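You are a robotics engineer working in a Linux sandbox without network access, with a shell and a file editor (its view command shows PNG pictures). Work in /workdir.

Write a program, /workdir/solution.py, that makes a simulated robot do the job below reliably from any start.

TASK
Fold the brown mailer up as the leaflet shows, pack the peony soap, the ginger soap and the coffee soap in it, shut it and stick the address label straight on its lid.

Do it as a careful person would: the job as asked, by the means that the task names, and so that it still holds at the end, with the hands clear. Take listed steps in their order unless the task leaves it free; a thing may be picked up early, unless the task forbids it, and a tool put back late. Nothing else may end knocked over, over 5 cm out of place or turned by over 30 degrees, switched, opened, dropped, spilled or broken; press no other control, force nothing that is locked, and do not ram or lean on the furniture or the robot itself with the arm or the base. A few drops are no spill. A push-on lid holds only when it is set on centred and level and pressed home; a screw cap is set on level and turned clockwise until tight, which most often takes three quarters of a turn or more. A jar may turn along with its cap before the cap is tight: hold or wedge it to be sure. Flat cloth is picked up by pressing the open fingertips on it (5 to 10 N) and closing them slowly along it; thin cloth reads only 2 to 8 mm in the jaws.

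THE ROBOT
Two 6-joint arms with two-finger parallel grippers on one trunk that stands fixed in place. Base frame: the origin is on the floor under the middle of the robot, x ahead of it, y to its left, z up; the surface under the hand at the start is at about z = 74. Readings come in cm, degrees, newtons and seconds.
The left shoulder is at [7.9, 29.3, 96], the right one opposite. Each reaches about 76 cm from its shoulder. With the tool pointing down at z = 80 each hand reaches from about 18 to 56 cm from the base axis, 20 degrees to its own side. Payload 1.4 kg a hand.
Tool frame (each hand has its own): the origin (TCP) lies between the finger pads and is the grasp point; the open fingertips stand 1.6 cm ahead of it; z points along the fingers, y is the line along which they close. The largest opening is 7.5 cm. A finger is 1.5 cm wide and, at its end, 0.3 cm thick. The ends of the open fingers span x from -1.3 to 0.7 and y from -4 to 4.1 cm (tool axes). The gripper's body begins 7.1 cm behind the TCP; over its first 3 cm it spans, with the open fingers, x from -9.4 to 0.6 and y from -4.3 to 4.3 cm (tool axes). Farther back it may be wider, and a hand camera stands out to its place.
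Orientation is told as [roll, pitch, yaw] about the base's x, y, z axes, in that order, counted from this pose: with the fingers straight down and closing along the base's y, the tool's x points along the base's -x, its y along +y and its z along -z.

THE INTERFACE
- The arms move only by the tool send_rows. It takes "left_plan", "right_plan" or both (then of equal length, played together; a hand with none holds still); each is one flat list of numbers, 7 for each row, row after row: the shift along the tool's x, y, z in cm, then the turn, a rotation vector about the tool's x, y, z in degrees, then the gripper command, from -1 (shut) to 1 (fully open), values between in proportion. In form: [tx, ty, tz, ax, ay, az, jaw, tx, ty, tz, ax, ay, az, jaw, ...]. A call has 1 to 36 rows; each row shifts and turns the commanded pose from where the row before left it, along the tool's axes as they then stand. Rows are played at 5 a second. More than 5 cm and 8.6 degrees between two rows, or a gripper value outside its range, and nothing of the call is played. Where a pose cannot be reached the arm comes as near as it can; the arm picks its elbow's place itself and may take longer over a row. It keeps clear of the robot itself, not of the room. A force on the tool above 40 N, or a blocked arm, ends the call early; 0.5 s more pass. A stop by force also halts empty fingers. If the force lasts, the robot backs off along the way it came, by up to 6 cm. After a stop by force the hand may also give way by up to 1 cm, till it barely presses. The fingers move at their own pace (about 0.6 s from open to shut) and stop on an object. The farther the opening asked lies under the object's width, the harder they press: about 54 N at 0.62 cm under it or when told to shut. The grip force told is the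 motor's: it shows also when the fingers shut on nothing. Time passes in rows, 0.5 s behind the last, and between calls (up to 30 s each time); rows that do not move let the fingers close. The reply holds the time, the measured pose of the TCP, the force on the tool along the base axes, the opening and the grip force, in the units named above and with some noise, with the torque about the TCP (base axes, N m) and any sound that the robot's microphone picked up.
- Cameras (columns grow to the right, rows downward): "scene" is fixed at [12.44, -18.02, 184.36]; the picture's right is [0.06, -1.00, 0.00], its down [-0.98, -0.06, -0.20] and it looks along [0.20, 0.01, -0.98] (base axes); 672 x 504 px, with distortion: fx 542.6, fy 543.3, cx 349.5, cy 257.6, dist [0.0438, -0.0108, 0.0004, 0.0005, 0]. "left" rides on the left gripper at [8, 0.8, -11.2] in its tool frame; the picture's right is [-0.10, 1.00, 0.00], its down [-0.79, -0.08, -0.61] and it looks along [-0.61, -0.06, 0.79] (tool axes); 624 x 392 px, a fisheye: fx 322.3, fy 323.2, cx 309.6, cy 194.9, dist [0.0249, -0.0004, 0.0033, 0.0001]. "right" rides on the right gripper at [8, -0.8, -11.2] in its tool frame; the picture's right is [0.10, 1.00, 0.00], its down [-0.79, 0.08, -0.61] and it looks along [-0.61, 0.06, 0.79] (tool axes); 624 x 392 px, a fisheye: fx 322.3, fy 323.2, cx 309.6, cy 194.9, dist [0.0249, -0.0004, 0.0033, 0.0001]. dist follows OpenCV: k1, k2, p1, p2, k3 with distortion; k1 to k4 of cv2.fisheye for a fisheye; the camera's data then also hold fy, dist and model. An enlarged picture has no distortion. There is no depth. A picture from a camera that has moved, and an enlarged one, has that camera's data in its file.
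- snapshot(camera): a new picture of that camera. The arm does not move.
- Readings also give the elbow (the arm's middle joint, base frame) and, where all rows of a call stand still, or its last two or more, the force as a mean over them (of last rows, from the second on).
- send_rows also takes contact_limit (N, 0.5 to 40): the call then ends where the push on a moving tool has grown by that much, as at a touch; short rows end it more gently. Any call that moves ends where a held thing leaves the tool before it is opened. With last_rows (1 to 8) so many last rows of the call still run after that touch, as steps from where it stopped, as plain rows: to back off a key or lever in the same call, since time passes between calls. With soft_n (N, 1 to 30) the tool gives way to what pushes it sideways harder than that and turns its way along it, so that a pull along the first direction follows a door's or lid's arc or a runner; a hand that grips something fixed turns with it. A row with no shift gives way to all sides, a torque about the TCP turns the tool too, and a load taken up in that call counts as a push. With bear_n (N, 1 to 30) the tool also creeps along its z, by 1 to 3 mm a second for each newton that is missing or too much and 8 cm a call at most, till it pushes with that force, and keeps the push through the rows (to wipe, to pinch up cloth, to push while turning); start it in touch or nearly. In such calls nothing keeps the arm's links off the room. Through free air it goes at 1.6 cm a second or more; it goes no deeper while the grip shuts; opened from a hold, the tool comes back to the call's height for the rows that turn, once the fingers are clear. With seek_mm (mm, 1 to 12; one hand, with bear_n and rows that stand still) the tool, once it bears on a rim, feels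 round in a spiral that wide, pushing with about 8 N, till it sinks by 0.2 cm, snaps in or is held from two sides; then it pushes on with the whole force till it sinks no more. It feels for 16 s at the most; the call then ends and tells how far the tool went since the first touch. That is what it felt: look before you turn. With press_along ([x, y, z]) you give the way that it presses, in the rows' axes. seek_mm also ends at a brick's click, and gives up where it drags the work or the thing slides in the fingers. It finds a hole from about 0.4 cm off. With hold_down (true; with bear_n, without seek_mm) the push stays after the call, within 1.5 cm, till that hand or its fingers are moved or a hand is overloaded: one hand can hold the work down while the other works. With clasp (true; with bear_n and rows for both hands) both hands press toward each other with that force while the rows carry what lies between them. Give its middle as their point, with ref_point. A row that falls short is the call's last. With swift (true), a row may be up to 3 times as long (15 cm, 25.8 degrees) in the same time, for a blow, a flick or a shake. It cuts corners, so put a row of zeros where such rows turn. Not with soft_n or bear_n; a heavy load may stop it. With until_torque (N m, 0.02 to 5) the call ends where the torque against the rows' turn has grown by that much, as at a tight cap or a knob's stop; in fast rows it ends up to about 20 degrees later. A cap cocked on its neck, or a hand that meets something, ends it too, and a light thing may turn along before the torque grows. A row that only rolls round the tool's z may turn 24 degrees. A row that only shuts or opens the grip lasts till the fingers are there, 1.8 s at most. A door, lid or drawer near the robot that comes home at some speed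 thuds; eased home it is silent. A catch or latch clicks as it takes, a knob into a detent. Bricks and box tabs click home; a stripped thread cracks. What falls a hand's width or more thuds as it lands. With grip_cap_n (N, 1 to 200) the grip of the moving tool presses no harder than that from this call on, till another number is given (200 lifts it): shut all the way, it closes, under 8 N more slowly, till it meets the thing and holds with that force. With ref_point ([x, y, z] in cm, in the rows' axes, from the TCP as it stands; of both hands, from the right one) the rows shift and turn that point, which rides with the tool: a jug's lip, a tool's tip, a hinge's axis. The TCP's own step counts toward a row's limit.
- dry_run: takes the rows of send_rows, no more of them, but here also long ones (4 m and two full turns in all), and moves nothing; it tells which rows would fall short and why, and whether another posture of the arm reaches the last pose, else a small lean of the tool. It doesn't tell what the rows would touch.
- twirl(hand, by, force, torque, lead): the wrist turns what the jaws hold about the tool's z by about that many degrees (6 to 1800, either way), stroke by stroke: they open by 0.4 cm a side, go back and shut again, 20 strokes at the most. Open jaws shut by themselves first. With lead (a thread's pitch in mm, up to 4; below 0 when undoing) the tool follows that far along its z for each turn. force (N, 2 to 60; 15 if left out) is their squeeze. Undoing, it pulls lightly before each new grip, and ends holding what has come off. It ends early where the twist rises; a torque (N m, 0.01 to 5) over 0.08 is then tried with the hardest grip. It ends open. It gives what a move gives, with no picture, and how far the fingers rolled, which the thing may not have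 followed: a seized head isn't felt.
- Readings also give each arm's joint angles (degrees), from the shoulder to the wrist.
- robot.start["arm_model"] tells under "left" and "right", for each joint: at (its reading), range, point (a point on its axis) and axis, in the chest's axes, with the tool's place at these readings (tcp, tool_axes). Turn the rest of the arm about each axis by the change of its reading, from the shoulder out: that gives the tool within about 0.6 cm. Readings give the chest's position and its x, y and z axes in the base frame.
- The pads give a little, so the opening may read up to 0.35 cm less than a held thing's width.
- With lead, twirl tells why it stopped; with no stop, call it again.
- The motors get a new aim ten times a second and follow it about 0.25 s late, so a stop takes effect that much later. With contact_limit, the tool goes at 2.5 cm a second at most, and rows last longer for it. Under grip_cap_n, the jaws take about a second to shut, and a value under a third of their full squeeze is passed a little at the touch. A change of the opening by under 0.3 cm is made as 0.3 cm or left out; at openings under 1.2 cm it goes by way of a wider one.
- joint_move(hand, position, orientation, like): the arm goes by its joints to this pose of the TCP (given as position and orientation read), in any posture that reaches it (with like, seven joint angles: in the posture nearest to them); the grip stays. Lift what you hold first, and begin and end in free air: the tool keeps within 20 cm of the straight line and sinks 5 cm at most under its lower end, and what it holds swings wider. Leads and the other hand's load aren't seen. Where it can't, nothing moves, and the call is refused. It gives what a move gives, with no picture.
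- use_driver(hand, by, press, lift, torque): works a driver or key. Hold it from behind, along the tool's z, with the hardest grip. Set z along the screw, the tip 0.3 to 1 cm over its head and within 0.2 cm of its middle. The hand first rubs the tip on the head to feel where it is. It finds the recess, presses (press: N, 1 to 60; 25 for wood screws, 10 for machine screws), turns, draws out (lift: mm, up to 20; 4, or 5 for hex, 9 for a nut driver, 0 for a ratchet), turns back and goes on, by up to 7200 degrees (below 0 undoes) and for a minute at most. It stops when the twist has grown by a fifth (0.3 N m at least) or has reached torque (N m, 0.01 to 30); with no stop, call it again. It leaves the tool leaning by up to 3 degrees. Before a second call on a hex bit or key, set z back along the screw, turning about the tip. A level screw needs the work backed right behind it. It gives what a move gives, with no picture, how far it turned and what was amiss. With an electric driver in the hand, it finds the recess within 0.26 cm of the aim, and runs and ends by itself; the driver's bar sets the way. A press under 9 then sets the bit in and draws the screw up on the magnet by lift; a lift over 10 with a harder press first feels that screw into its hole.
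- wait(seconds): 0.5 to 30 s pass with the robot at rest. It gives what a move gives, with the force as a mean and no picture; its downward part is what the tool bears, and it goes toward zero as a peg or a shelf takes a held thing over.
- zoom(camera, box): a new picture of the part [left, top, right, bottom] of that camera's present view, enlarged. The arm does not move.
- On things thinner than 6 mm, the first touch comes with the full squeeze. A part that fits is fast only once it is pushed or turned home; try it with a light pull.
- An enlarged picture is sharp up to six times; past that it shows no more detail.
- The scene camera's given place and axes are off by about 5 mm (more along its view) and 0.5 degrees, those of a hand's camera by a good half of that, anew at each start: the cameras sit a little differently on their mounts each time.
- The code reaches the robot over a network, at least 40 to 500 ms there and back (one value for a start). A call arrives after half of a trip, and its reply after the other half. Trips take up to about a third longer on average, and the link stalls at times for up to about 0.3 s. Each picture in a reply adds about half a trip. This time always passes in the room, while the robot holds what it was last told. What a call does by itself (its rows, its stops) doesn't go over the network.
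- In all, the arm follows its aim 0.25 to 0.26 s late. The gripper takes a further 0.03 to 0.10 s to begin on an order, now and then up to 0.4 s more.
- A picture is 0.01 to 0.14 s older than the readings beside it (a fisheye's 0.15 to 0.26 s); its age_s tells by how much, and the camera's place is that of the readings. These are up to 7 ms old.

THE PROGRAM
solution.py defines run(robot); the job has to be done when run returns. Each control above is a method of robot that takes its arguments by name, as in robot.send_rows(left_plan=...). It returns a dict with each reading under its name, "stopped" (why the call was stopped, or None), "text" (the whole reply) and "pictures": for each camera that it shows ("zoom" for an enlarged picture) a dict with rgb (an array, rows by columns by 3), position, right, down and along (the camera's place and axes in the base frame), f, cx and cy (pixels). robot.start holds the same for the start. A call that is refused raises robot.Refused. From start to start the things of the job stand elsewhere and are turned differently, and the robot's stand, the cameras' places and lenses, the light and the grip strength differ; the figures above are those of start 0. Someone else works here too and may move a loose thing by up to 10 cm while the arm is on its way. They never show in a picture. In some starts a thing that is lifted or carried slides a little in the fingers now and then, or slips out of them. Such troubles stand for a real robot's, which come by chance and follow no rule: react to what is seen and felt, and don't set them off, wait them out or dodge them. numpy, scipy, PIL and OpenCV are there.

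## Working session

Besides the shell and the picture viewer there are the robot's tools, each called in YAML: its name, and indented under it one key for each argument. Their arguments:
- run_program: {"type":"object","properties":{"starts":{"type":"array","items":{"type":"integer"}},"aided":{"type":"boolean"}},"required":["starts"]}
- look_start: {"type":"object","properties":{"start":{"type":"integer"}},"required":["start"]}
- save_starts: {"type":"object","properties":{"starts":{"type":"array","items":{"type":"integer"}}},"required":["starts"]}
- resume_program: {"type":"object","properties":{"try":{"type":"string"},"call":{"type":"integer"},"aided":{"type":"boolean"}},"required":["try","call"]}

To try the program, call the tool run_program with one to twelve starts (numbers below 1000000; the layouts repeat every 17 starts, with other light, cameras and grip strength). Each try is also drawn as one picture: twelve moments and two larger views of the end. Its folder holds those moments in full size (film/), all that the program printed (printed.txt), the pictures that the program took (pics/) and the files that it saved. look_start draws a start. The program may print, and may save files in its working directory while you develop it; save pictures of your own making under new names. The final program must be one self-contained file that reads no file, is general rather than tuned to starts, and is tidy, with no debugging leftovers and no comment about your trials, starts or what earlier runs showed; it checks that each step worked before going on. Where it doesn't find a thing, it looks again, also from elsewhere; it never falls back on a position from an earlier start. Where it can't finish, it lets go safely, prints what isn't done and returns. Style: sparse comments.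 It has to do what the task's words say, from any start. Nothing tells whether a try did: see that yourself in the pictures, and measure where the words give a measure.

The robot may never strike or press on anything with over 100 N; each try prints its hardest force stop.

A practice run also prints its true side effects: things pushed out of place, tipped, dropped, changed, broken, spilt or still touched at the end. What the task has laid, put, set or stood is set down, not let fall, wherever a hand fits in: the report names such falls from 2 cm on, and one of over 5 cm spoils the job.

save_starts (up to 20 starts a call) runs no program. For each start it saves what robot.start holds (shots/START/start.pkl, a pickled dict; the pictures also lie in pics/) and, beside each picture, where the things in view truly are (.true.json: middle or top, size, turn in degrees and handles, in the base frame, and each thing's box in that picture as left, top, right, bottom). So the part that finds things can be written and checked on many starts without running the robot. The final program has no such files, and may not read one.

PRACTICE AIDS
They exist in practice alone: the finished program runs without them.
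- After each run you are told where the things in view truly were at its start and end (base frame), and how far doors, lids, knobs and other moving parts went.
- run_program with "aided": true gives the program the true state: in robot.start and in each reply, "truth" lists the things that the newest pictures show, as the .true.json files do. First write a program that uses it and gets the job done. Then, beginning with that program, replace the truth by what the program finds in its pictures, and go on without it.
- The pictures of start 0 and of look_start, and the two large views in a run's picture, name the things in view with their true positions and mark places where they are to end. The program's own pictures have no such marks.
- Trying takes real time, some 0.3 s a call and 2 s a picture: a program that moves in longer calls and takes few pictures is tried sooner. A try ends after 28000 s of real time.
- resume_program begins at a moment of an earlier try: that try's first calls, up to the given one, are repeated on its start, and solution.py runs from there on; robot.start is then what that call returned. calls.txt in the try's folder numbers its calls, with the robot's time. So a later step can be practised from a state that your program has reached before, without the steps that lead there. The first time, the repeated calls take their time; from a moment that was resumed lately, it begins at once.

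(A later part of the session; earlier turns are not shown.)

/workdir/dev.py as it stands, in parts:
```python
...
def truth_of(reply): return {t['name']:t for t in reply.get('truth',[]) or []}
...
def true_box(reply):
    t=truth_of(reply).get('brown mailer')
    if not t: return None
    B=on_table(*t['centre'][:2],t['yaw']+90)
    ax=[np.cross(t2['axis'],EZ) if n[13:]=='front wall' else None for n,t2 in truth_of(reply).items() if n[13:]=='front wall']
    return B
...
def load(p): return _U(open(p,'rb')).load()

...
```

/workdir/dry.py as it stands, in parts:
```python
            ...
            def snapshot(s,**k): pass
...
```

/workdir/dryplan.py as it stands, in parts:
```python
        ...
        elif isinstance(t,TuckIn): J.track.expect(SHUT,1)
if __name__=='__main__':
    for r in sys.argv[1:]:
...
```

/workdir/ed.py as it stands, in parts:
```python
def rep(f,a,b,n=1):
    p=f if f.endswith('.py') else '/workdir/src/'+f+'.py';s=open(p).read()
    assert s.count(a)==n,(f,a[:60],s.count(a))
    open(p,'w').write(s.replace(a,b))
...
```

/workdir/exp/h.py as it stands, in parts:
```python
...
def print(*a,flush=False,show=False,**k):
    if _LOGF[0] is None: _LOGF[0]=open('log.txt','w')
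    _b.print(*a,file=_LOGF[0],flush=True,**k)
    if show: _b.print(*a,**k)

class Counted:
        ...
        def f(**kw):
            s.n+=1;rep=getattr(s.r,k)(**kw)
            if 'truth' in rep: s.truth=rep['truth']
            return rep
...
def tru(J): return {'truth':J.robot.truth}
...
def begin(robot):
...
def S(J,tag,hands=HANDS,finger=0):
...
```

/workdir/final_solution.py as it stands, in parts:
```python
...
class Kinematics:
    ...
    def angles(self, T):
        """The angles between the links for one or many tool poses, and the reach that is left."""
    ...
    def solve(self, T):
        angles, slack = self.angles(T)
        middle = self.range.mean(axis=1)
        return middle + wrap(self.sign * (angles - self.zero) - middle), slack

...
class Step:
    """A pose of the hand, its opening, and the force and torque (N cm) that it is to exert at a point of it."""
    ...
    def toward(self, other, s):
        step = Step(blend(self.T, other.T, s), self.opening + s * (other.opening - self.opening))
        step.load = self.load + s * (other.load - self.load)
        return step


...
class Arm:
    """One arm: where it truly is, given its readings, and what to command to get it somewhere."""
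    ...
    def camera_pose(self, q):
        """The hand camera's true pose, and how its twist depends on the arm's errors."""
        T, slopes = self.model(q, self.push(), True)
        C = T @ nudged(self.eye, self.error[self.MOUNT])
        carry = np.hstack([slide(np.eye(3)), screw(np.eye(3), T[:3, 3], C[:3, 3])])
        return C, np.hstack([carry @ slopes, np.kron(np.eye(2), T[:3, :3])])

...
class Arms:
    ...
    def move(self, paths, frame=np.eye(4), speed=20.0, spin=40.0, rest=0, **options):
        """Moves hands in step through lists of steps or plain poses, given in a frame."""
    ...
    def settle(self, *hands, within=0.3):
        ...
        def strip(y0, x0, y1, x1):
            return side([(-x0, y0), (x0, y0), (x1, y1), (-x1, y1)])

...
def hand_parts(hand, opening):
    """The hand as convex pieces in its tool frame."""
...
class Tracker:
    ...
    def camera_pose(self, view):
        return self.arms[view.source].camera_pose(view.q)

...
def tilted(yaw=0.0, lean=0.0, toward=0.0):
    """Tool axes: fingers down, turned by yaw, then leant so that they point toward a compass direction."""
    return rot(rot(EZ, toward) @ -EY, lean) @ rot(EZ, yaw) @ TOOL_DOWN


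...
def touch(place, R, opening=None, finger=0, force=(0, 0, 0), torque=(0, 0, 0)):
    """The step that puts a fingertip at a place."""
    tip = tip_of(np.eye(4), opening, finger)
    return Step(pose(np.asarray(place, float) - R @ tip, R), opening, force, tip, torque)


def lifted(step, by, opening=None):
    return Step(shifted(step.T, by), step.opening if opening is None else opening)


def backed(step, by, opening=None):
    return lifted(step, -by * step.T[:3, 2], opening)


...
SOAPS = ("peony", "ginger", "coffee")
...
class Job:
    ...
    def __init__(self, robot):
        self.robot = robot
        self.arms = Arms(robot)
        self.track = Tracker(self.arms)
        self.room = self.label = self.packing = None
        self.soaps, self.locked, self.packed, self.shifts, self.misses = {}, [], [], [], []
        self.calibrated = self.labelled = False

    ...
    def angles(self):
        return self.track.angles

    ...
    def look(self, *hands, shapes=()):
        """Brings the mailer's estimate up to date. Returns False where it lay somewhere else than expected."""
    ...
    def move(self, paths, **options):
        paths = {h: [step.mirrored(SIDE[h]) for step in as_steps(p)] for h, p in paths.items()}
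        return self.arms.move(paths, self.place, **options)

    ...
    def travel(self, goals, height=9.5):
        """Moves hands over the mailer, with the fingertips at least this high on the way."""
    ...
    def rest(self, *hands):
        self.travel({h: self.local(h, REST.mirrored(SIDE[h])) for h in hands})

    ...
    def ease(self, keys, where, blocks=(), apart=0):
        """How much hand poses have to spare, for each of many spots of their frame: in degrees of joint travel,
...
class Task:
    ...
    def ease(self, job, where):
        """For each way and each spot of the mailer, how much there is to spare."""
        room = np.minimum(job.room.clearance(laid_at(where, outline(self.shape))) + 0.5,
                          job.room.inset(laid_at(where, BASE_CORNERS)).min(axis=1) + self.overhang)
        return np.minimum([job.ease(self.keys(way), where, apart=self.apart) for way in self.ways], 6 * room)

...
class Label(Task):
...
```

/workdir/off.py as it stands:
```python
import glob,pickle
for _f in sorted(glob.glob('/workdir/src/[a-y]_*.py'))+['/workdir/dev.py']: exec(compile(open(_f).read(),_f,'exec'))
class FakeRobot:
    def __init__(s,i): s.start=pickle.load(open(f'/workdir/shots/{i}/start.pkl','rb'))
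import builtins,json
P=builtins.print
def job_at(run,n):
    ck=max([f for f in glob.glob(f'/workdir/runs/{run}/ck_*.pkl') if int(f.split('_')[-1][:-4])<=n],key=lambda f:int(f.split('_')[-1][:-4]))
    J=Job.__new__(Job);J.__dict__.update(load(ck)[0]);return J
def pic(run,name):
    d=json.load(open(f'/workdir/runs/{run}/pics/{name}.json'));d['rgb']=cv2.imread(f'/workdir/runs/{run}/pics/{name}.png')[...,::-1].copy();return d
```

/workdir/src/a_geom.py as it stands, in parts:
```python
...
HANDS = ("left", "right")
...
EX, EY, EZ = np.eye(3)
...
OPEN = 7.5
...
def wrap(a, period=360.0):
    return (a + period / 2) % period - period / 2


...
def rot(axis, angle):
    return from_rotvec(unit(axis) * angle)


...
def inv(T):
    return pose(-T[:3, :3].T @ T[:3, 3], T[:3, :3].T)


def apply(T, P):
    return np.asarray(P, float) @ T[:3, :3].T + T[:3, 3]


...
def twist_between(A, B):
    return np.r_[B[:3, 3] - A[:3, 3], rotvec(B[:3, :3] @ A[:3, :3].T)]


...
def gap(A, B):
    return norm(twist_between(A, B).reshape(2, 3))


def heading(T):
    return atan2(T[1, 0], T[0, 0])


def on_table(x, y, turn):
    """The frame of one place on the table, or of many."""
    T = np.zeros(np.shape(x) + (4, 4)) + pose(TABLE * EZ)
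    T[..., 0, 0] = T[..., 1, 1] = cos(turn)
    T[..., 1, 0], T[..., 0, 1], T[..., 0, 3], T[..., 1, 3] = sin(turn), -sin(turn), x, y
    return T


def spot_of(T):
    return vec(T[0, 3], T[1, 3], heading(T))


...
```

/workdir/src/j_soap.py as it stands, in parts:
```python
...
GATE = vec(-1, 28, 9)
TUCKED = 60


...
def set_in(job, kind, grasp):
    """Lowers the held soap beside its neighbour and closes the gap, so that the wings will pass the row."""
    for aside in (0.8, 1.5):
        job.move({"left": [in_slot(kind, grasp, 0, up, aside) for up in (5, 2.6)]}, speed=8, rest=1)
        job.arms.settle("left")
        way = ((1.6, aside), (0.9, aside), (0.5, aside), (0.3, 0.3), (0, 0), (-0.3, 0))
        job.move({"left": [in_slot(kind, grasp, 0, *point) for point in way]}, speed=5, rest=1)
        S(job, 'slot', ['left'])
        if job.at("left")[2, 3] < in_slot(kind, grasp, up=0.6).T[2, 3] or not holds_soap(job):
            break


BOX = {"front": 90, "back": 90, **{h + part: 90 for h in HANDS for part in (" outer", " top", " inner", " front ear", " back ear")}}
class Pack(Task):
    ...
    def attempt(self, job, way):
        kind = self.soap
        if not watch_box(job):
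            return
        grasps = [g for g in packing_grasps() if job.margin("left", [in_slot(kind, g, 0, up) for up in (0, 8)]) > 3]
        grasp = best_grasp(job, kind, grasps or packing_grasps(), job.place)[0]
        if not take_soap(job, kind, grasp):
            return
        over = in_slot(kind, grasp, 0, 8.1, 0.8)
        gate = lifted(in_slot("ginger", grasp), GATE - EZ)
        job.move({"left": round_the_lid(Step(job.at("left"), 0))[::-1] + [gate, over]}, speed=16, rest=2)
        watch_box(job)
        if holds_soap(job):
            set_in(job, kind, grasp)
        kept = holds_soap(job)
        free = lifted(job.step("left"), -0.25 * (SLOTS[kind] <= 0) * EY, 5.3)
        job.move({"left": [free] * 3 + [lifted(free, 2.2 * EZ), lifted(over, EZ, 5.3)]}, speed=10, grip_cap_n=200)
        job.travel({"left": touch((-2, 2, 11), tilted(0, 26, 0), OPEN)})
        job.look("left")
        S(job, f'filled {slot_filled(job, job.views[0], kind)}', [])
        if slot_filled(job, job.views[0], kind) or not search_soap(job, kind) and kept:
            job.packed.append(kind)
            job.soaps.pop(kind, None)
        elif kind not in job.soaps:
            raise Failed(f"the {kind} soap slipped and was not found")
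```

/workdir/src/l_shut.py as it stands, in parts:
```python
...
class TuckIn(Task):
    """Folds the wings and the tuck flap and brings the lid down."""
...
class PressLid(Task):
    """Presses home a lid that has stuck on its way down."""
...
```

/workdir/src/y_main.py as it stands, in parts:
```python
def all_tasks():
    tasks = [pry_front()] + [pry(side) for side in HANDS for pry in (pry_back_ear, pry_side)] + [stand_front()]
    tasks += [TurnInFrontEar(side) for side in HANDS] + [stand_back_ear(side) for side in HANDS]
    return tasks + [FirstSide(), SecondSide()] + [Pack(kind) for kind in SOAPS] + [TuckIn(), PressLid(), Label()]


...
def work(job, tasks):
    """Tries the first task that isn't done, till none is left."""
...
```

```bash
cd /workdir && grep -n "def hand_parts" -A22 src/*.py | cut -d- -f3- ; cat inbox.py; python3 inbox.py 095; python3 inbox.py 094; cat /tmp/meas.log; grep -n "== call" runs/096_start24/log.txt | tail -12
```

```text
src/d_mailer.py:125:def hand_parts(hand, opening):
    """The hand as convex pieces in its tool frame."""
    finger = [(1.6, -0.4, 0.25), (0.0, -1.4, 0.45), (-1.7, -3.0, 0.7), (-5.5, -6.8, 2.3), (-7.1, -7.6, 2.3)]
    parts = []
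    for s in (1, -1):
        rings = [box_corners((x, 0.65), (s * opening / 2, s * (opening / 2 + thick)), (z,)) for z, x, thick in finger]
        parts += [np.vstack(rings[:3]), np.vstack(rings[2:])]
    y = 0.8 * SIDE[hand]
    return parts + [box_corners((-9.4, 0.6), (-4.3, 4.3), (-7.1, -10.1)),
                    box_corners((-7.6, -1.2), (-3.2, 3.2), (-10.1, -20.0)),
                    np.vstack([box_corners((-1.5,), (-1.2, 1.2), (-11, -14)), box_corners((9,), (y - 1, y + 1), (-13, -15))]),
                    box_corners((6.3, 11.5), (y - 2.2, y + 2.2), (-10.2, -15.5))]


def hand_points(hand, opening):
    """Points spread over the hand, in its tool frame."""
    points = np.vstack([(part + (part[:, None] - part) * s).reshape(-1, 3)
                        for part in hand_parts(hand, opening) for s in (0, 1 / 3)])
    points = points[np.argsort(-norm(points - (-2, 0, -9)))]
    return points[np.unique(np.round(points / 2.2), axis=0, return_index=True)[1]]
exec(open('/workdir/off.py').read())
import sys
for f in sorted(glob.glob('runs/*/log.txt')):
    run=f.split('/')[1]
    if run[:3]<sys.argv[1]: continue
    L=open(f).read()
    if 'pressed' not in L: continue
    first=re.search(r'^pressed.*',L,re.M)[0]
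    n0=int(re.findall(r'== call (\d+) t\d+ tuck',L)[0])
    before,after={},{}
    for lf in sorted(glob.glob(f'runs/{run}/look_*.pkl')):
        n=int(lf[-7:-4])
        if n<n0-90: continue
        try: r={'truth':load(lf)['truth']}
        except Exception as e: continue
        t=truth_of(r);B=true_box(r)
        if B is None: continue
        for k in SOAPS:
            s=t.get(k+' soap')
            if s:
                D=inv(B)@on_table(*s['centre'][:2],s['yaw'])
                if norm(D[:2,3])<9: (before if n<n0 else after)[k]=f"{k[0]}({D[0,3]:.1f},{D[1,3]:.1f},{wrap(heading(D),180):.0f})"
    print=P
    P(run,*before.values(),'|',*after.values(),'|',re.search(r'x\[.*?\]',first)[0],re.findall(r' L\d+',first))
095_start17 p(0.8,5.4,-1) g(1.3,0.2,-4) c(0.8,-5.8,0) | p(0.9,5.4,-2) g(1.3,0.1,-4) c(0.7,-6.0,-1) | x[ 2. -3. -24.] [' L92']
095_start21 p(0.6,5.0,0) g(1.1,0.1,0) c(0.8,-5.9,0) | p(0.7,5.0,-1) g(1.1,0.0,0) c(0.7,-6.0,0) | x[ 1. -1. -1.] [' L92']
095_start23 p(1.0,5.1,-1) g(1.3,0.1,-6) c(0.6,-5.8,-2) | p(1.0,5.2,-1) g(1.2,0.2,-6) c(0.5,-5.9,-1) | x[ 1. -3. -24.] [' L92']
096_start20 p(0.7,5.4,-3) g(1.3,0.3,-2) c(0.6,-5.6,-1) | p(1.0,5.4,-3) g(1.5,0.3,-2) c(0.8,-5.7,0) | x[ 1. -3. -24.] [' L92']
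096_start22 p(1.1,5.3,1) g(1.2,0.3,-3) c(0.5,-5.7,-1) | p(1.2,5.3,0) g(1.3,0.2,-4) c(0.5,-5.9,-1) | x[ 0. -1. -2.] [' L92']
096_start24 p(0.9,4.9,-1) g(1.5,-0.0,-3) c(0.4,-6.1,-2) | p(1.1,4.9,-2) g(1.7,0.0,-3) c(0.7,-5.5,-2) | x[ 0. -0. -1.] [' L78']
096_start27 p(0.4,5.2,-1) g(1.7,0.3,-5) c(0.3,-5.6,-1) | p(0.5,5.3,-1) g(1.6,0.3,-5) c(0.3,-5.6,0) | x[ 1. -3. -24.] [' L92']
096_start28 p(0.7,5.4,-1) g(1.0,0.6,-4) c(0.4,-5.2,0) | p(0.4,5.6,0) g(0.9,0.6,-3) c(0.5,-5.4,2) | x[ 2. -2. -5.] [' L92']
096_start32 p(0.6,5.1,-1) g(0.8,0.3,-4) c(0.4,-5.6,-1) | p(0.8,5.1,-1) g(0.9,0.3,-3) c(0.6,-5.6,0) | x[ 2. -3. -6.] [' L92']
096_start48 p(1.1,5.4,0) g(1.4,0.2,-2) c(1.0,-5.7,0) | p(1.3,5.6,-1) g(1.5,0.2,-2) c(1.2,-5.8,0) | x[ 2. -3. -24.] [' L92']
095_start17 p(0.8,5.4,-1) g(1.3,0.2,-4) c(0.8,-5.8,0) | p(0.9,5.4,-2) g(1.3,0.1,-4) c(0.7,-6.0,-1) | x[ 2. -3. -24.] [' L92']
095_start21 p(0.6,5.0,0) g(1.1,0.1,0) c(0.8,-5.9,0) | p(0.7,5.0,-1) g(1.1,0.0,0) c(0.7,-6.0,0) | x[ 1. -1. -1.] [' L92']
095_start23 p(1.0,5.1,-1) g(1.3,0.1,-6) c(0.6,-5.8,-2) | p(1.0,5.2,-1) g(1.2,0.2,-6) c(0.5,-5.9,-1) | x[ 1. -3. -24.] [' L92']
096_start20 p(0.7,5.4,-3) g(1.3,0.3,-2) c(0.6,-5.6,-1) | p(1.0,5.4,-3) g(1.5,0.3,-2) c(0.8,-5.7,0) | x[ 1. -3. -24.] [' L92']
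096_start22 p(1.1,5.3,1) g(1.2,0.3,-3) c(0.5,-5.7,-1) | p(1.2,5.3,0) g(1.3,0.2,-4) c(0.5,-5.9,-1) | x[ 0. -1. -2.] [' L92']
096_start24 p(0.9,4.9,-1) g(1.5,-0.0,-3) c(0.4,-6.1,-2) | p(1.1,4.9,-2) g(1.7,0.0,-3) c(0.7,-5.5,-2) | x[ 0. -0. -1.] [' L78']
096_start27 p(0.4,5.2,-1) g(1.7,0.3,-5) c(0.3,-5.6,-1) | p(0.5,5.3,-1) g(1.6,0.3,-5) c(0.3,-5.6,0) | x[ 1. -3. -24.] [' L92']
096_start28 p(0.7,5.4,-1) g(1.0,0.6,-4) c(0.4,-5.2,0) | p(0.4,5.6,0) g(0.9,0.6,-3) c(0.5,-5.4,2) | x[ 2. -2. -5.] [' L92']
096_start32 p(0.6,5.1,-1) g(0.8,0.3,-4) c(0.4,-5.6,-1) | p(0.8,5.1,-1) g(0.9,0.3,-3) c(0.6,-5.6,0) | x[ 2. -3. -6.] [' L92']
096_start48 p(1.1,5.4,0) g(1.4,0.2,-2) c(1.0,-5.7,0) | p(1.3,5.6,-1) g(1.5,0.2,-2) c(1.2,-5.8,0) | x[ 2. -3. -24.] [' L92']
096_start19 57
096_start20 61
096_start22 69
096_start24 75
096_start27 70
150:== call 241 t572 ok
180:== call 282 t658 ok
197:== call 306 t711 ok
211:== call 326 t752 ok
224:== call 341 t780 ok
236:== call 373 t860 tuck
244:== call 383 t873 corner
255:== call 400 t907 ok
262:== call 408 t922 NOT DONE
269:== call 417 t936 NOT DONE
276:== call 425 t951 NOT DONE
283:== call 434 t966 NOT DONE
```

```bash
cd /workdir && cat > /tmp/e.py <<'E'
exec(open('/workdir/ed.py').read())
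s=open('/workdir/src/j_soap.py').read()
s+='''

def beside_row(side, y, lean):
    """The step with the shut fingers in the gap between the row of soaps and a side wall."""
    return touch((0.8, side * y, 1.3), rot(EX, 22 * side) @ tilted(0, lean, 0), 0)


class CloseRow(Task):
    """Nudges the outer soaps inward, so that the lid's wings will pass them."""

    shape, trouble, ways = BOX, "the soaps are not in a row", [30, 22, 38]

    def keys(self, lean):
        return [("left", backed(beside_row(side, 9.2, lean), by)) for side in (-1, 1) for by in (0, 4)]

    def done(self, job):
        return job.in_row

    def attempt(self, job, lean):
        job.rest("right")
        job.travel({"left": INTO_BOX})
        if not job.look("left"):
            return
        for side in (-1, 1):
            wide, close = beside_row(side, 9.2, lean), beside_row(side, 7.75, lean)
            job.move({"left": [lifted(backed(wide, 4), 2 * EZ), backed(wide, 2.2)]}, speed=12, rest=1)
            job.arms.settle("left")
            job.move({"left": [backed(wide, 1), wide]}, speed=4, rest=1)
            S(job, 'beside', ['left'])
            job.move({"left": [close, close]}, speed=3, rest=1)
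            S(job, 'nudged', ['left'])
            job.move({"left": [lifted(wide.toward(close, 0.5), 0), backed(close, 5)]}, speed=8)
        job.move({"left": Step(INTO_BOX.T, 0)})
        job.in_row = True
'''
open('/workdir/src/j_soap.py','w').write(s)
rep('j_soap','''job.travel({"left": touch((-2, 2, 11), tilted(0, 26, 0), OPEN)})''','''job.travel({"left": INTO_BOX})''')
rep('j_soap','''TUCKED = 60
''','''INTO_BOX = touch((-2, 2, 11), tilted(0, 26, 0), OPEN)
TUCKED = 60
''')
rep('j_soap','lifted(wide.toward(close, 0.5), 0)','wide.toward(close, 0.5)')
rep('j_soap','''Lowers the held soap beside its neighbour and closes the gap, so that the wings will pass the row.''','''Lowers the held soap beside its neighbour and closes the gap.''')
rep('h_job','self.calibrated = self.labelled = False','self.calibrated = self.in_row = self.labelled = False')
rep('y_main','[TuckIn(), PressLid(), Label()]','[CloseRow(), TuckIn(), PressLid(), Label()]')
E
python3 /tmp/e.py && cat > exp/row.py <<'E'
import traceback
def run(robot):
    job,tasks,resumed=begin(robot)
    job.in_row=False
    def soaps(tag):
        job.robot.snapshot(camera='scene');job.robot.snapshot(camera='left')
        t=truth_of(tru(job));B=true_box(tru(job))
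        print(tag,[f"{k[0]}({D[0,3]:.1f},{D[1,3]:.1f},{wrap(heading(D),180):.0f})" for k in SOAPS if k+' soap' in t for D in [inv(B)@on_table(*t[k+' soap']['centre'][:2],t[k+' soap']['yaw'])]],spot_of(B),show=True)
    try:
        soaps('before')
        work(job,tasks[:-3])
        job.travel({'left':INTO_BOX});soaps('after')
        work(job,tasks[:-1])
        print('ALL DONE',job.angles['lid'],show=True)
    except Exception:
        print(traceback.format_exc());print(traceback.format_exc().strip().split('\n')[-1],show=True)
E
./build.sh exp/row.py; sed -n 205,226p runs/096_start24/log.txt | cut -c1-200; cat /tmp/meas.log
cat > /tmp/t2.py <<'E'
exec(open('/workdir/off.py').read())
J=job_at('096_start24',326)
t=CloseRow()
for x in (33,36,39,42,45,48):
  P(x,[t.ease(J,np.array([[x,y,0.]])).ravel().round().tolist() for y in (-6,0,6,14)])
for side in (-1,1):
  for lean in (22,30,38):
    s=beside_row(side,9.2,lean)
    pts=np.vstack([ (p[:,None]+(p-p[:,None])*u).reshape(-1,3) for p in hand_parts('left',0) for u in np.linspace(0,1,21)])
    w=apply(s.T,pts);low=w[(w[:,2]<7.2)]
    P(side,lean,'Ymax',np.abs(low[:,1]).max().round(2),'X',low[:,0].min().round(1),low[:,0].max().round(1),'Xmax all',w[w[:,2]<24,0].max().round(1), 'inside front',w[(w[:,0]<-5.4)&(w[:,0]>-6.5),2].min().round(1))
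E
python3 /tmp/t2.py
```

```text
seek 0.77 0.77 M[0.2 0. ] -0  
slot l[ 0.9 -0.5 1.7] e[ 0.1 -0.5 0.9][-0. -0. -0.] x[ 3. -1. -7.] w4.5 g27 M[0.2 0. ] -0  
slot l[ 0.8 -0.9 1.7] e[-0. -0.9 1. ][-1. -0. -1.] x[ 3. -0. -7.] w4.5 g27 M[0.2 0. ] -0  
  look326 0.58 [39.  -1.3 -2.9] [ 0.2  0.  -0.1] 
seek 0.58 0.58 M[0.2 0. ] -0  
filled True M[0.2 0. ] -0  
== call 326 t752 ok
plan M[0.2 0. ] -0  
* the coffee soap is not packed way 0 ease 14 at [39.02 -1.31 -2.86] M[0.2 0. ] -0  
  look327 0.74 [39.  -1.3 -2.8] [ 0.2  0.  -0.2] 
seek 0.78 0.78 M[0.2 0. ] -0  
coffee (0, 30, 180, 0, 0) [0.13 0.41 0. ] 0.87 M[0.2 0. ] -0  
soap l[-2.4 39.7 0.8] e[-0.1 0. 0. ][0. 0. 0.] x[ 1. 0. -3.] w4.5 g28 M[0.2 0. ] -0  
  look334 0.63 [39.  -1.3 -3.3] [0.2 0.  0.3] 
seek 0.79 0.79 M[0.2 0.1] 0  
slot l[ 0.6 -6.3 1.4] e[-0.2 -1.4 0.3][-2. -0. -1.] x[ 1. 1. -2.] w4.6 g29 M[0.2 0.1] 0  
  look341 0.53 [39.  -1.2 -3. ] [ 0.2 -0.1  0. ] 
seek 0.54 0.54 M[ 0.2 -0. ] 0  
filled True M[ 0.2 -0. ] 0  
== call 341 t780 ok
plan M[ 0.2 -0. ] 0  
* the lid is not tucked in way 0 ease 11 at [39.01 -1.24 -3.01] M[ 0.2 -0. ] 0  
096_start19 57
096_start20 61
096_start22 69
096_start24 75
096_start27 70
096_start28 72
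096_start32 67
096_start48 84
33 [[-2.0, 8.0, -10.0], [-2.0, 8.0, -10.0], [-2.0, 8.0, -10.0], [-2.0, 8.0, -10.0]]
36 [[13.0, 14.0, 5.0], [13.0, 14.0, 5.0], [13.0, 14.0, 5.0], [13.0, 14.0, 5.0]]
39 [[14.0, 14.0, 14.0], [14.0, 14.0, 14.0], [14.0, 14.0, 14.0], [14.0, 14.0, 14.0]]
42 [[14.0, 14.0, 14.0], [14.0, 14.0, 14.0], [14.0, 14.0, 14.0], [14.0, 14.0, 14.0]]
45 [[14.0, 14.0, 14.0], [14.0, 14.0, 14.0], [14.0, 14.0, 14.0], [14.0, 14.0, 14.0]]
48 [[14.0, 6.0, 14.0], [14.0, 14.0, 14.0], [14.0, 14.0, 14.0], [14.0, 14.0, 14.0]]
-1 22 Ymax 9.48 X -14.3 3.7 Xmax all 6.5 inside front 11.4
-1 30 Ymax 9.5 X -16.4 2.6 Xmax all 4.9 inside front 10.9
-1 38 Ymax 9.6 X -18.6 1.6 Xmax all 3.1 inside front 6.6
1 22 Ymax 9.48 X -14.0 3.7 Xmax all 6.5 inside front 11.7
1 30 Ymax 10.25 X -16.1 2.6 Xmax all 4.9 inside front 11.1
1 38 Ymax 11.08 X -18.6 1.6 Xmax all 3.1 inside front 6.6
```

```bash
cd /workdir && sed -i 's/"the soaps are not in a row", \[30, 22, 38\]/"the soaps are not in a row", [30, 25, 35]/' src/j_soap.py && cat > /tmp/t3.py <<'E'
exec(open('/workdir/off.py').read())
import sys
def fitrun(run,extra,noise=(0.1,0.2),verbose=False):
    d=load(f'/tmp/meas_{run}.pkl');res=[]
    for h in HANDS:
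        A=d['arms'][h];ms=[m for m in d['m'] if m['hand']==h and m['share']>0.5]
        e0=A.error.copy();e0[Arm.PASSING]=0;A.error=e0
        rows=[]
        for m in ms:
            A.push=lambda m=m:m['push']
            C,sl=A.camera_pose(m['q'])
            r=twist_between(C,m['C'])+sl@e0
            X=extra(m,sl)
            rows.append((np.hstack([sl,X[0]]),r,m['cov']+sl[:,18:24]@np.diag(np.repeat(noise,3)**2)@sl[:,18:24].T,m))
        sp=np.r_[Arm.SPREAD,X[1]];sp[18:24]=1e-6
        x=np.zeros(len(sp));Pm=np.diag(sp**2);nll=0
        for H,r,R,m in rows:
            Sx=H@Pm@H.T+R;v=r-H@x
            chi=v@np.linalg.solve(Sx,v)
            res.append((h,m['n'],v,chi,0.5*(chi+np.linalg.slogdet(Sx)[1]),m['q'],np.sqrt(np.diag(Sx))))
            K=Pm@H.T@np.linalg.inv(Sx);x=x+K@v;Pm=Pm-K@H@Pm
        if verbose: P(h,x[:18].round(2),x[30:].round(2))
    return res
none=lambda m,sl:(np.zeros((6,0)),[])
q0=np.array([0,45,90,45,90,0])
gain=lambda s:lambda m,sl:(sl[:,:6]*(m['q']-q0)/57.3,[s]*6)
def harm(s,ks=(1,)): return lambda m,sl:(np.hstack([sl[:,:6]*f(k*m['q']) for k in ks for f in (sin,cos)]),[s]*12*len(ks))
play=lambda m,sl:(sl[:,:6]*m['push'],[.15]*6)
def cat(*fs): return lambda m,sl:(np.hstack([f(m,sl)[0] for f in fs]),np.concatenate([f(m,sl)[1] for f in fs]))
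runs=[f[10:-4] for f in sorted(glob.glob('/tmp/meas_*.pkl'))]
if __name__=='__main__':
  for name,ex in (('none',none),('gain.3',gain(.3)),('gain1',gain(1)),('harm.3',harm(.3)),('harm1',harm(1)),('harm2',harm(.3,(2,))),('play',play),('play+gain',cat(play,gain(.5)))):
    P(name,[round(sum(min(r[4],12) for r in fitrun(run,ex))) for run in runs])
  for h,n,v,chi,_,q,sd in fitrun('096_start19',none,verbose=True):
    if h=='left': P(n,v.round(2),'%.0f'%chi,q.round(),sd.round(2))
E
python3 /tmp/t3.py
```

```text
none [-211, -368, -433, -353, -414, -402, -362, -498]
gain.3 [-223, -367, -431, -356, -417, -399, -360, -496]
gain1 [-222, -360, -424, -353, -413, -391, -353, -486]
harm.3 [-235, -368, -434, -356, -417, -402, -363, -497]
harm1 [-244, -361, -424, -352, -411, -393, -356, -488]
harm2 [-248, -365, -429, -353, -415, -400, -361, -496]
play [-241, -361, -423, -347, -408, -396, -358, -492]
play+gain [-251, -356, -418, -349, -409, -390, -351, -486]
left [ 0.01  0.66  1.05 -5.27 -0.01 -0.02 -0.41  1.34 -0.82 -0.5   0.46 -0.47 -0.7  -0.06  1.33  0.04  0.06 -0.02] []
right [-0.81  1.2  -0.26  3.09 -1.43 -1.15 -0.4   0.29  0.52 -0.21  0.    0.    1.18  0.27 -0.08 -0.06  0.11  0.01] []
41 [ 0.21  0.26  0.55  0.59 -4.12 -0.05] 2 [-3. 70. 29. 64. 67.  2.] [1.18 1.32 2.03 2.18 4.45 3.01]
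47 [-1.3  -0.39 -0.38 -0.13  1.01  0.53] 9 [-16.  27. 102.  38.  63. -11.] [0.57 0.31 0.42 0.44 0.56 0.5 ]
50 [-0.22 -0.04  0.23  0.03 -0.18 -0.28] 3 [-7. 70. 28. 80. 81. -6.] [0.35 0.21 0.25 0.41 0.47 0.49]
56 [ 0.47 -0.07  0.29 -0.15  0.03 -0.22] 6 [  4.  16. 114.  44.  83.   5.] [0.26 0.24 0.23 0.32 0.4  0.4 ]
59 [-0.74  0.22 -0.13  0.39  0.18 -0.38] 33 [-5. 63. 40. 73. 82. -4.] [0.24 0.24 0.21 0.34 0.4  0.4 ]
65 [ 0.22  0.21 -0.09 -0.34  0.14 -0.1 ] 3 [ -4.  25. 101.  49.  81.  -2.] [0.19 0.18 0.17 0.29 0.33 0.37]
68 [ 0.08  0.06 -0.46 -0.34  0.33 -0.2 ] 16 [-6. 38. 86. 53. 82. -5.] [0.19 0.17 0.19 0.29 0.41 0.38]
74 [ 0.08  0.04 -0.01 -0.33  0.16  0.32] 3 [ -4.  25. 101.  49.  81.  -2.] [0.18 0.18 0.18 0.29 0.36 0.37]
77 [ 0.05  0.04 -0.17 -0.3   0.31  0.22] 5 [-5. 31. 96. 50. 82. -4.] [0.18 0.17 0.17 0.28 0.37 0.37]
83 [-0.15  0.    0.06 -0.1   0.07  0.47] 3 [ -4.  25. 101.  49.  82.  -3.] [0.2  0.22 0.18 0.32 0.36 0.39]
86 [ 0.22 -0.19  0.2   0.19 -0.35  0.2 ] 4 [ -5.  17. 108.  49.  77. -77.] [0.29 0.26 0.16 0.35 0.39 0.35]
89 [-0.05 -0.04 -0.06 -0.    0.05  0.26] 1 [ -2.  26.  99.  52.  81. -15.] [0.18 0.18 0.16 0.28 0.32 0.35]
92 [-0.18  0.04  0.15 -0.04  0.07  0.23] 3 [  -5.   14.  122.   30.   65. -104.] [0.24 0.19 0.16 0.32 0.36 0.34]
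95 [-0.05 -0.05 -0.04  0.08  0.    0.14] 0 [ -6.  21. 104.  48.  73. -57.] [0.21 0.15 0.15 0.27 0.33 0.35]
98 [-0.15  0.14  0.08  0.09 -0.02  0.19] 1 [ 28.  22. 129.  14.  69. -52.] [0.22 0.25 0.21 0.42 0.35 0.38]
106 [-0.11  0.07  0.07 -0.09  0.03  0.16] 1 [ 28.  15. 126.  24.  69. -52.] [0.21 0.26 0.26 0.57 0.41 0.43]
108 [-0.51 -0.27 -0.17 -0.09  0.1   0.4 ] 18 [-2. 45. 91. 33. 88.  5.] [0.18 0.16 0.18 0.27 0.39 0.36]
116 [-0.07 -0.17 -0.27 -0.1   0.3  -0.27] 13 [-2. 40. 85. 42. 88.  4.] [0.23 0.16 0.2  0.29 0.67 0.38]
118 [ 0.59  0.38 -0.07 -0.42  0.36 -0.27] 15 [-16.  34. 109.  31.  86.  -8.] [0.19 0.16 0.18 0.3  0.45 0.37]
124 [ 0.34  0.17 -0.12 -0.44  0.05 -0.14] 7 [-15.  26. 107.  39.  86.  -8.] [0.2  0.16 0.22 0.28 0.52 0.38]
128 [-0.71  0.18 -0.88  0.07  0.46 -0.09] 81 [ 31.  62.  61.  40. 108.  34.] [0.21 0.19 0.2  0.31 0.67 0.41]
136 [-0.32  0.2  -0.57 -0.18  0.29  0.36] 39 [ 32.  58.  56.  47. 107.  33.] [0.21 0.18 0.19 0.3  0.62 0.39]
138 [ 0.13 -0.03 -0.48  0.05  0.7   0.62] 30 [ 45.  64.  55.  48. 110.  47.] [0.18 0.17 0.16 0.33 0.38 0.39]
141 [-0.22 -0.29  0.01  0.37  0.23  0.43] 8 [-3. 38. 86. 53. 82. -1.] [0.17 0.16 0.15 0.27 0.33 0.34]
146 [-0.04  0.01 -0.41 -0.03  0.59  0.24] 22 [ 45.  67.  50.  51. 111.  48.] [0.18 0.16 0.18 0.33 0.4  0.39]
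154 [-0.1   0.16 -0.39 -0.03  0.48  0.22] 22 [ 46.  65.  42.  61. 111.  48.] [0.2  0.19 0.29 0.33 0.64 0.41]
156 [-0.05  0.07 -0.19  0.16  0.41 -0.03] 7 [ 44.  64.  52.  48. 107.  34.] [0.17 0.2  0.21 0.37 0.54 0.47]
164 [ 0.17  0.02 -0.06 -0.04  0.62  0.43] 7 [ 45.  63.  48.  53. 107.  35.] [0.18 0.19 0.24 0.34 0.58 0.43]
167 [-0.24 -0.32  0.01  0.45  0.03  0.38] 7 [-1. 45. 73. 58. 82.  0.] [0.18 0.16 0.16 0.28 0.38 0.35]
178 [ 0.36 -0.32  0.68 -1.82 -1.14 -0.3 ] 134 [ 46.  75.  24.  67. 110.  45.] [0.19 0.18 0.25 0.35 0.54 0.42]
181 [ 0.05 -0.01  0.08  0.28  0.17 -0.14] 2 [  1.  27. 102.  46.  82.   2.] [0.16 0.16 0.14 0.25 0.29 0.34]
187 [-0.05 -0.16  0.07  0.25 -0.13  0.13] 1 [ -4.  25. 102.  50.  81.  -3.] [0.2  0.2  0.18 0.3  0.38 0.38]
190 [-0.6  -0.11  0.19 -0.23 -0.19 -0.23] 14 [ 46.  68.  46.  60. 105.  51.] [0.18 0.16 0.17 0.3  0.34 0.35]
193 [-0.03 -0.12  0.05  0.32  0.15 -0.12] 3 [-1. 29. 99. 48. 82.  1.] [0.17 0.17 0.14 0.26 0.3  0.34]
```

```bash
cd /workdir && cat > /tmp/t4.py <<'E'
__name__='x';exec(open('/tmp/t3.py').read())
def one(j,f,s): return lambda m,sl:(sl[:,j:j+1]*f(m,j),[s])
def two(j,k,s): return lambda m,sl:(np.hstack([sl[:,j:j+1]*f(k*m['q'][j]) for f in (sin,cos)]),[s]*2)
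def score(run,ex,h): return sum(min(r[4],12) for r in fitrun(run,ex) if r[0]==h)
for run,h in (('096_start19','left'),('096_start19','right'),('096_start24','left'),('096_start48','left')):
    b=score(run,none,h);P(run,h,round(b))
    P(' gain',[round(score(run,one(j,lambda m,j:(m['q'][j]-q0[j])/57.3,2),h)-b) for j in range(6)])
    P(' play',[round(score(run,one(j,lambda m,j:m['push'][j],.4),h)-b) for j in range(6)])
    for k in (1,2,3,4): P(' harm',k,[round(score(run,two(j,k,2/k),h)-b) for j in range(6)])
E
time python3 /tmp/t4.py
```

```text
096_start19 left -87
 gain [0, -4, -11, -2, -4, 2]
 play [1, -35, -3, -2, 1, 2]
 harm 1 [1, -14, -28, -4, -5, 0]
 harm 2 [1, -16, -18, -5, -5, 0]
 harm 3 [1, -16, -36, -4, -5, 0]
 harm 4 [1, -18, -23, -3, -5, -1]
096_start19 right -124
 gain [1, 1, 2, 2, 0, 3]
 play [2, 2, 2, 2, 2, 1]
 harm 1 [1, 1, 3, 2, 0, 3]
 harm 2 [1, 1, 3, 2, 0, 3]
 harm 3 [1, 1, 3, 3, 0, 2]
 harm 4 [1, 2, 3, 3, 0, 2]
096_start24 left -184
 gain [1, 1, 1, 1, 1, 0]
 play [2, 3, -1, -2, 2, 2]
 harm 1 [2, 2, 3, 1, 1, 1]
 harm 2 [2, 3, 3, 2, 1, 2]
 harm 3 [3, 3, 4, 2, 0, 3]
 harm 4 [3, 3, 4, 2, 0, 2]
096_start48 left -286
 gain [2, 2, 2, 0, 2, 3]
 play [2, 2, -4, -3, 2, 2]
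 harm 1 [2, 1, 4, 0, 2, 5]
 harm 2 [2, 2, 4, -1, 3, 5]
 harm 3 [3, 2, 4, -2, 3, 4]
 harm 4 [3, 2, 4, -4, 3, 3]
real	0m6.682s
user	0m6.768s
sys	0m0.068s
```

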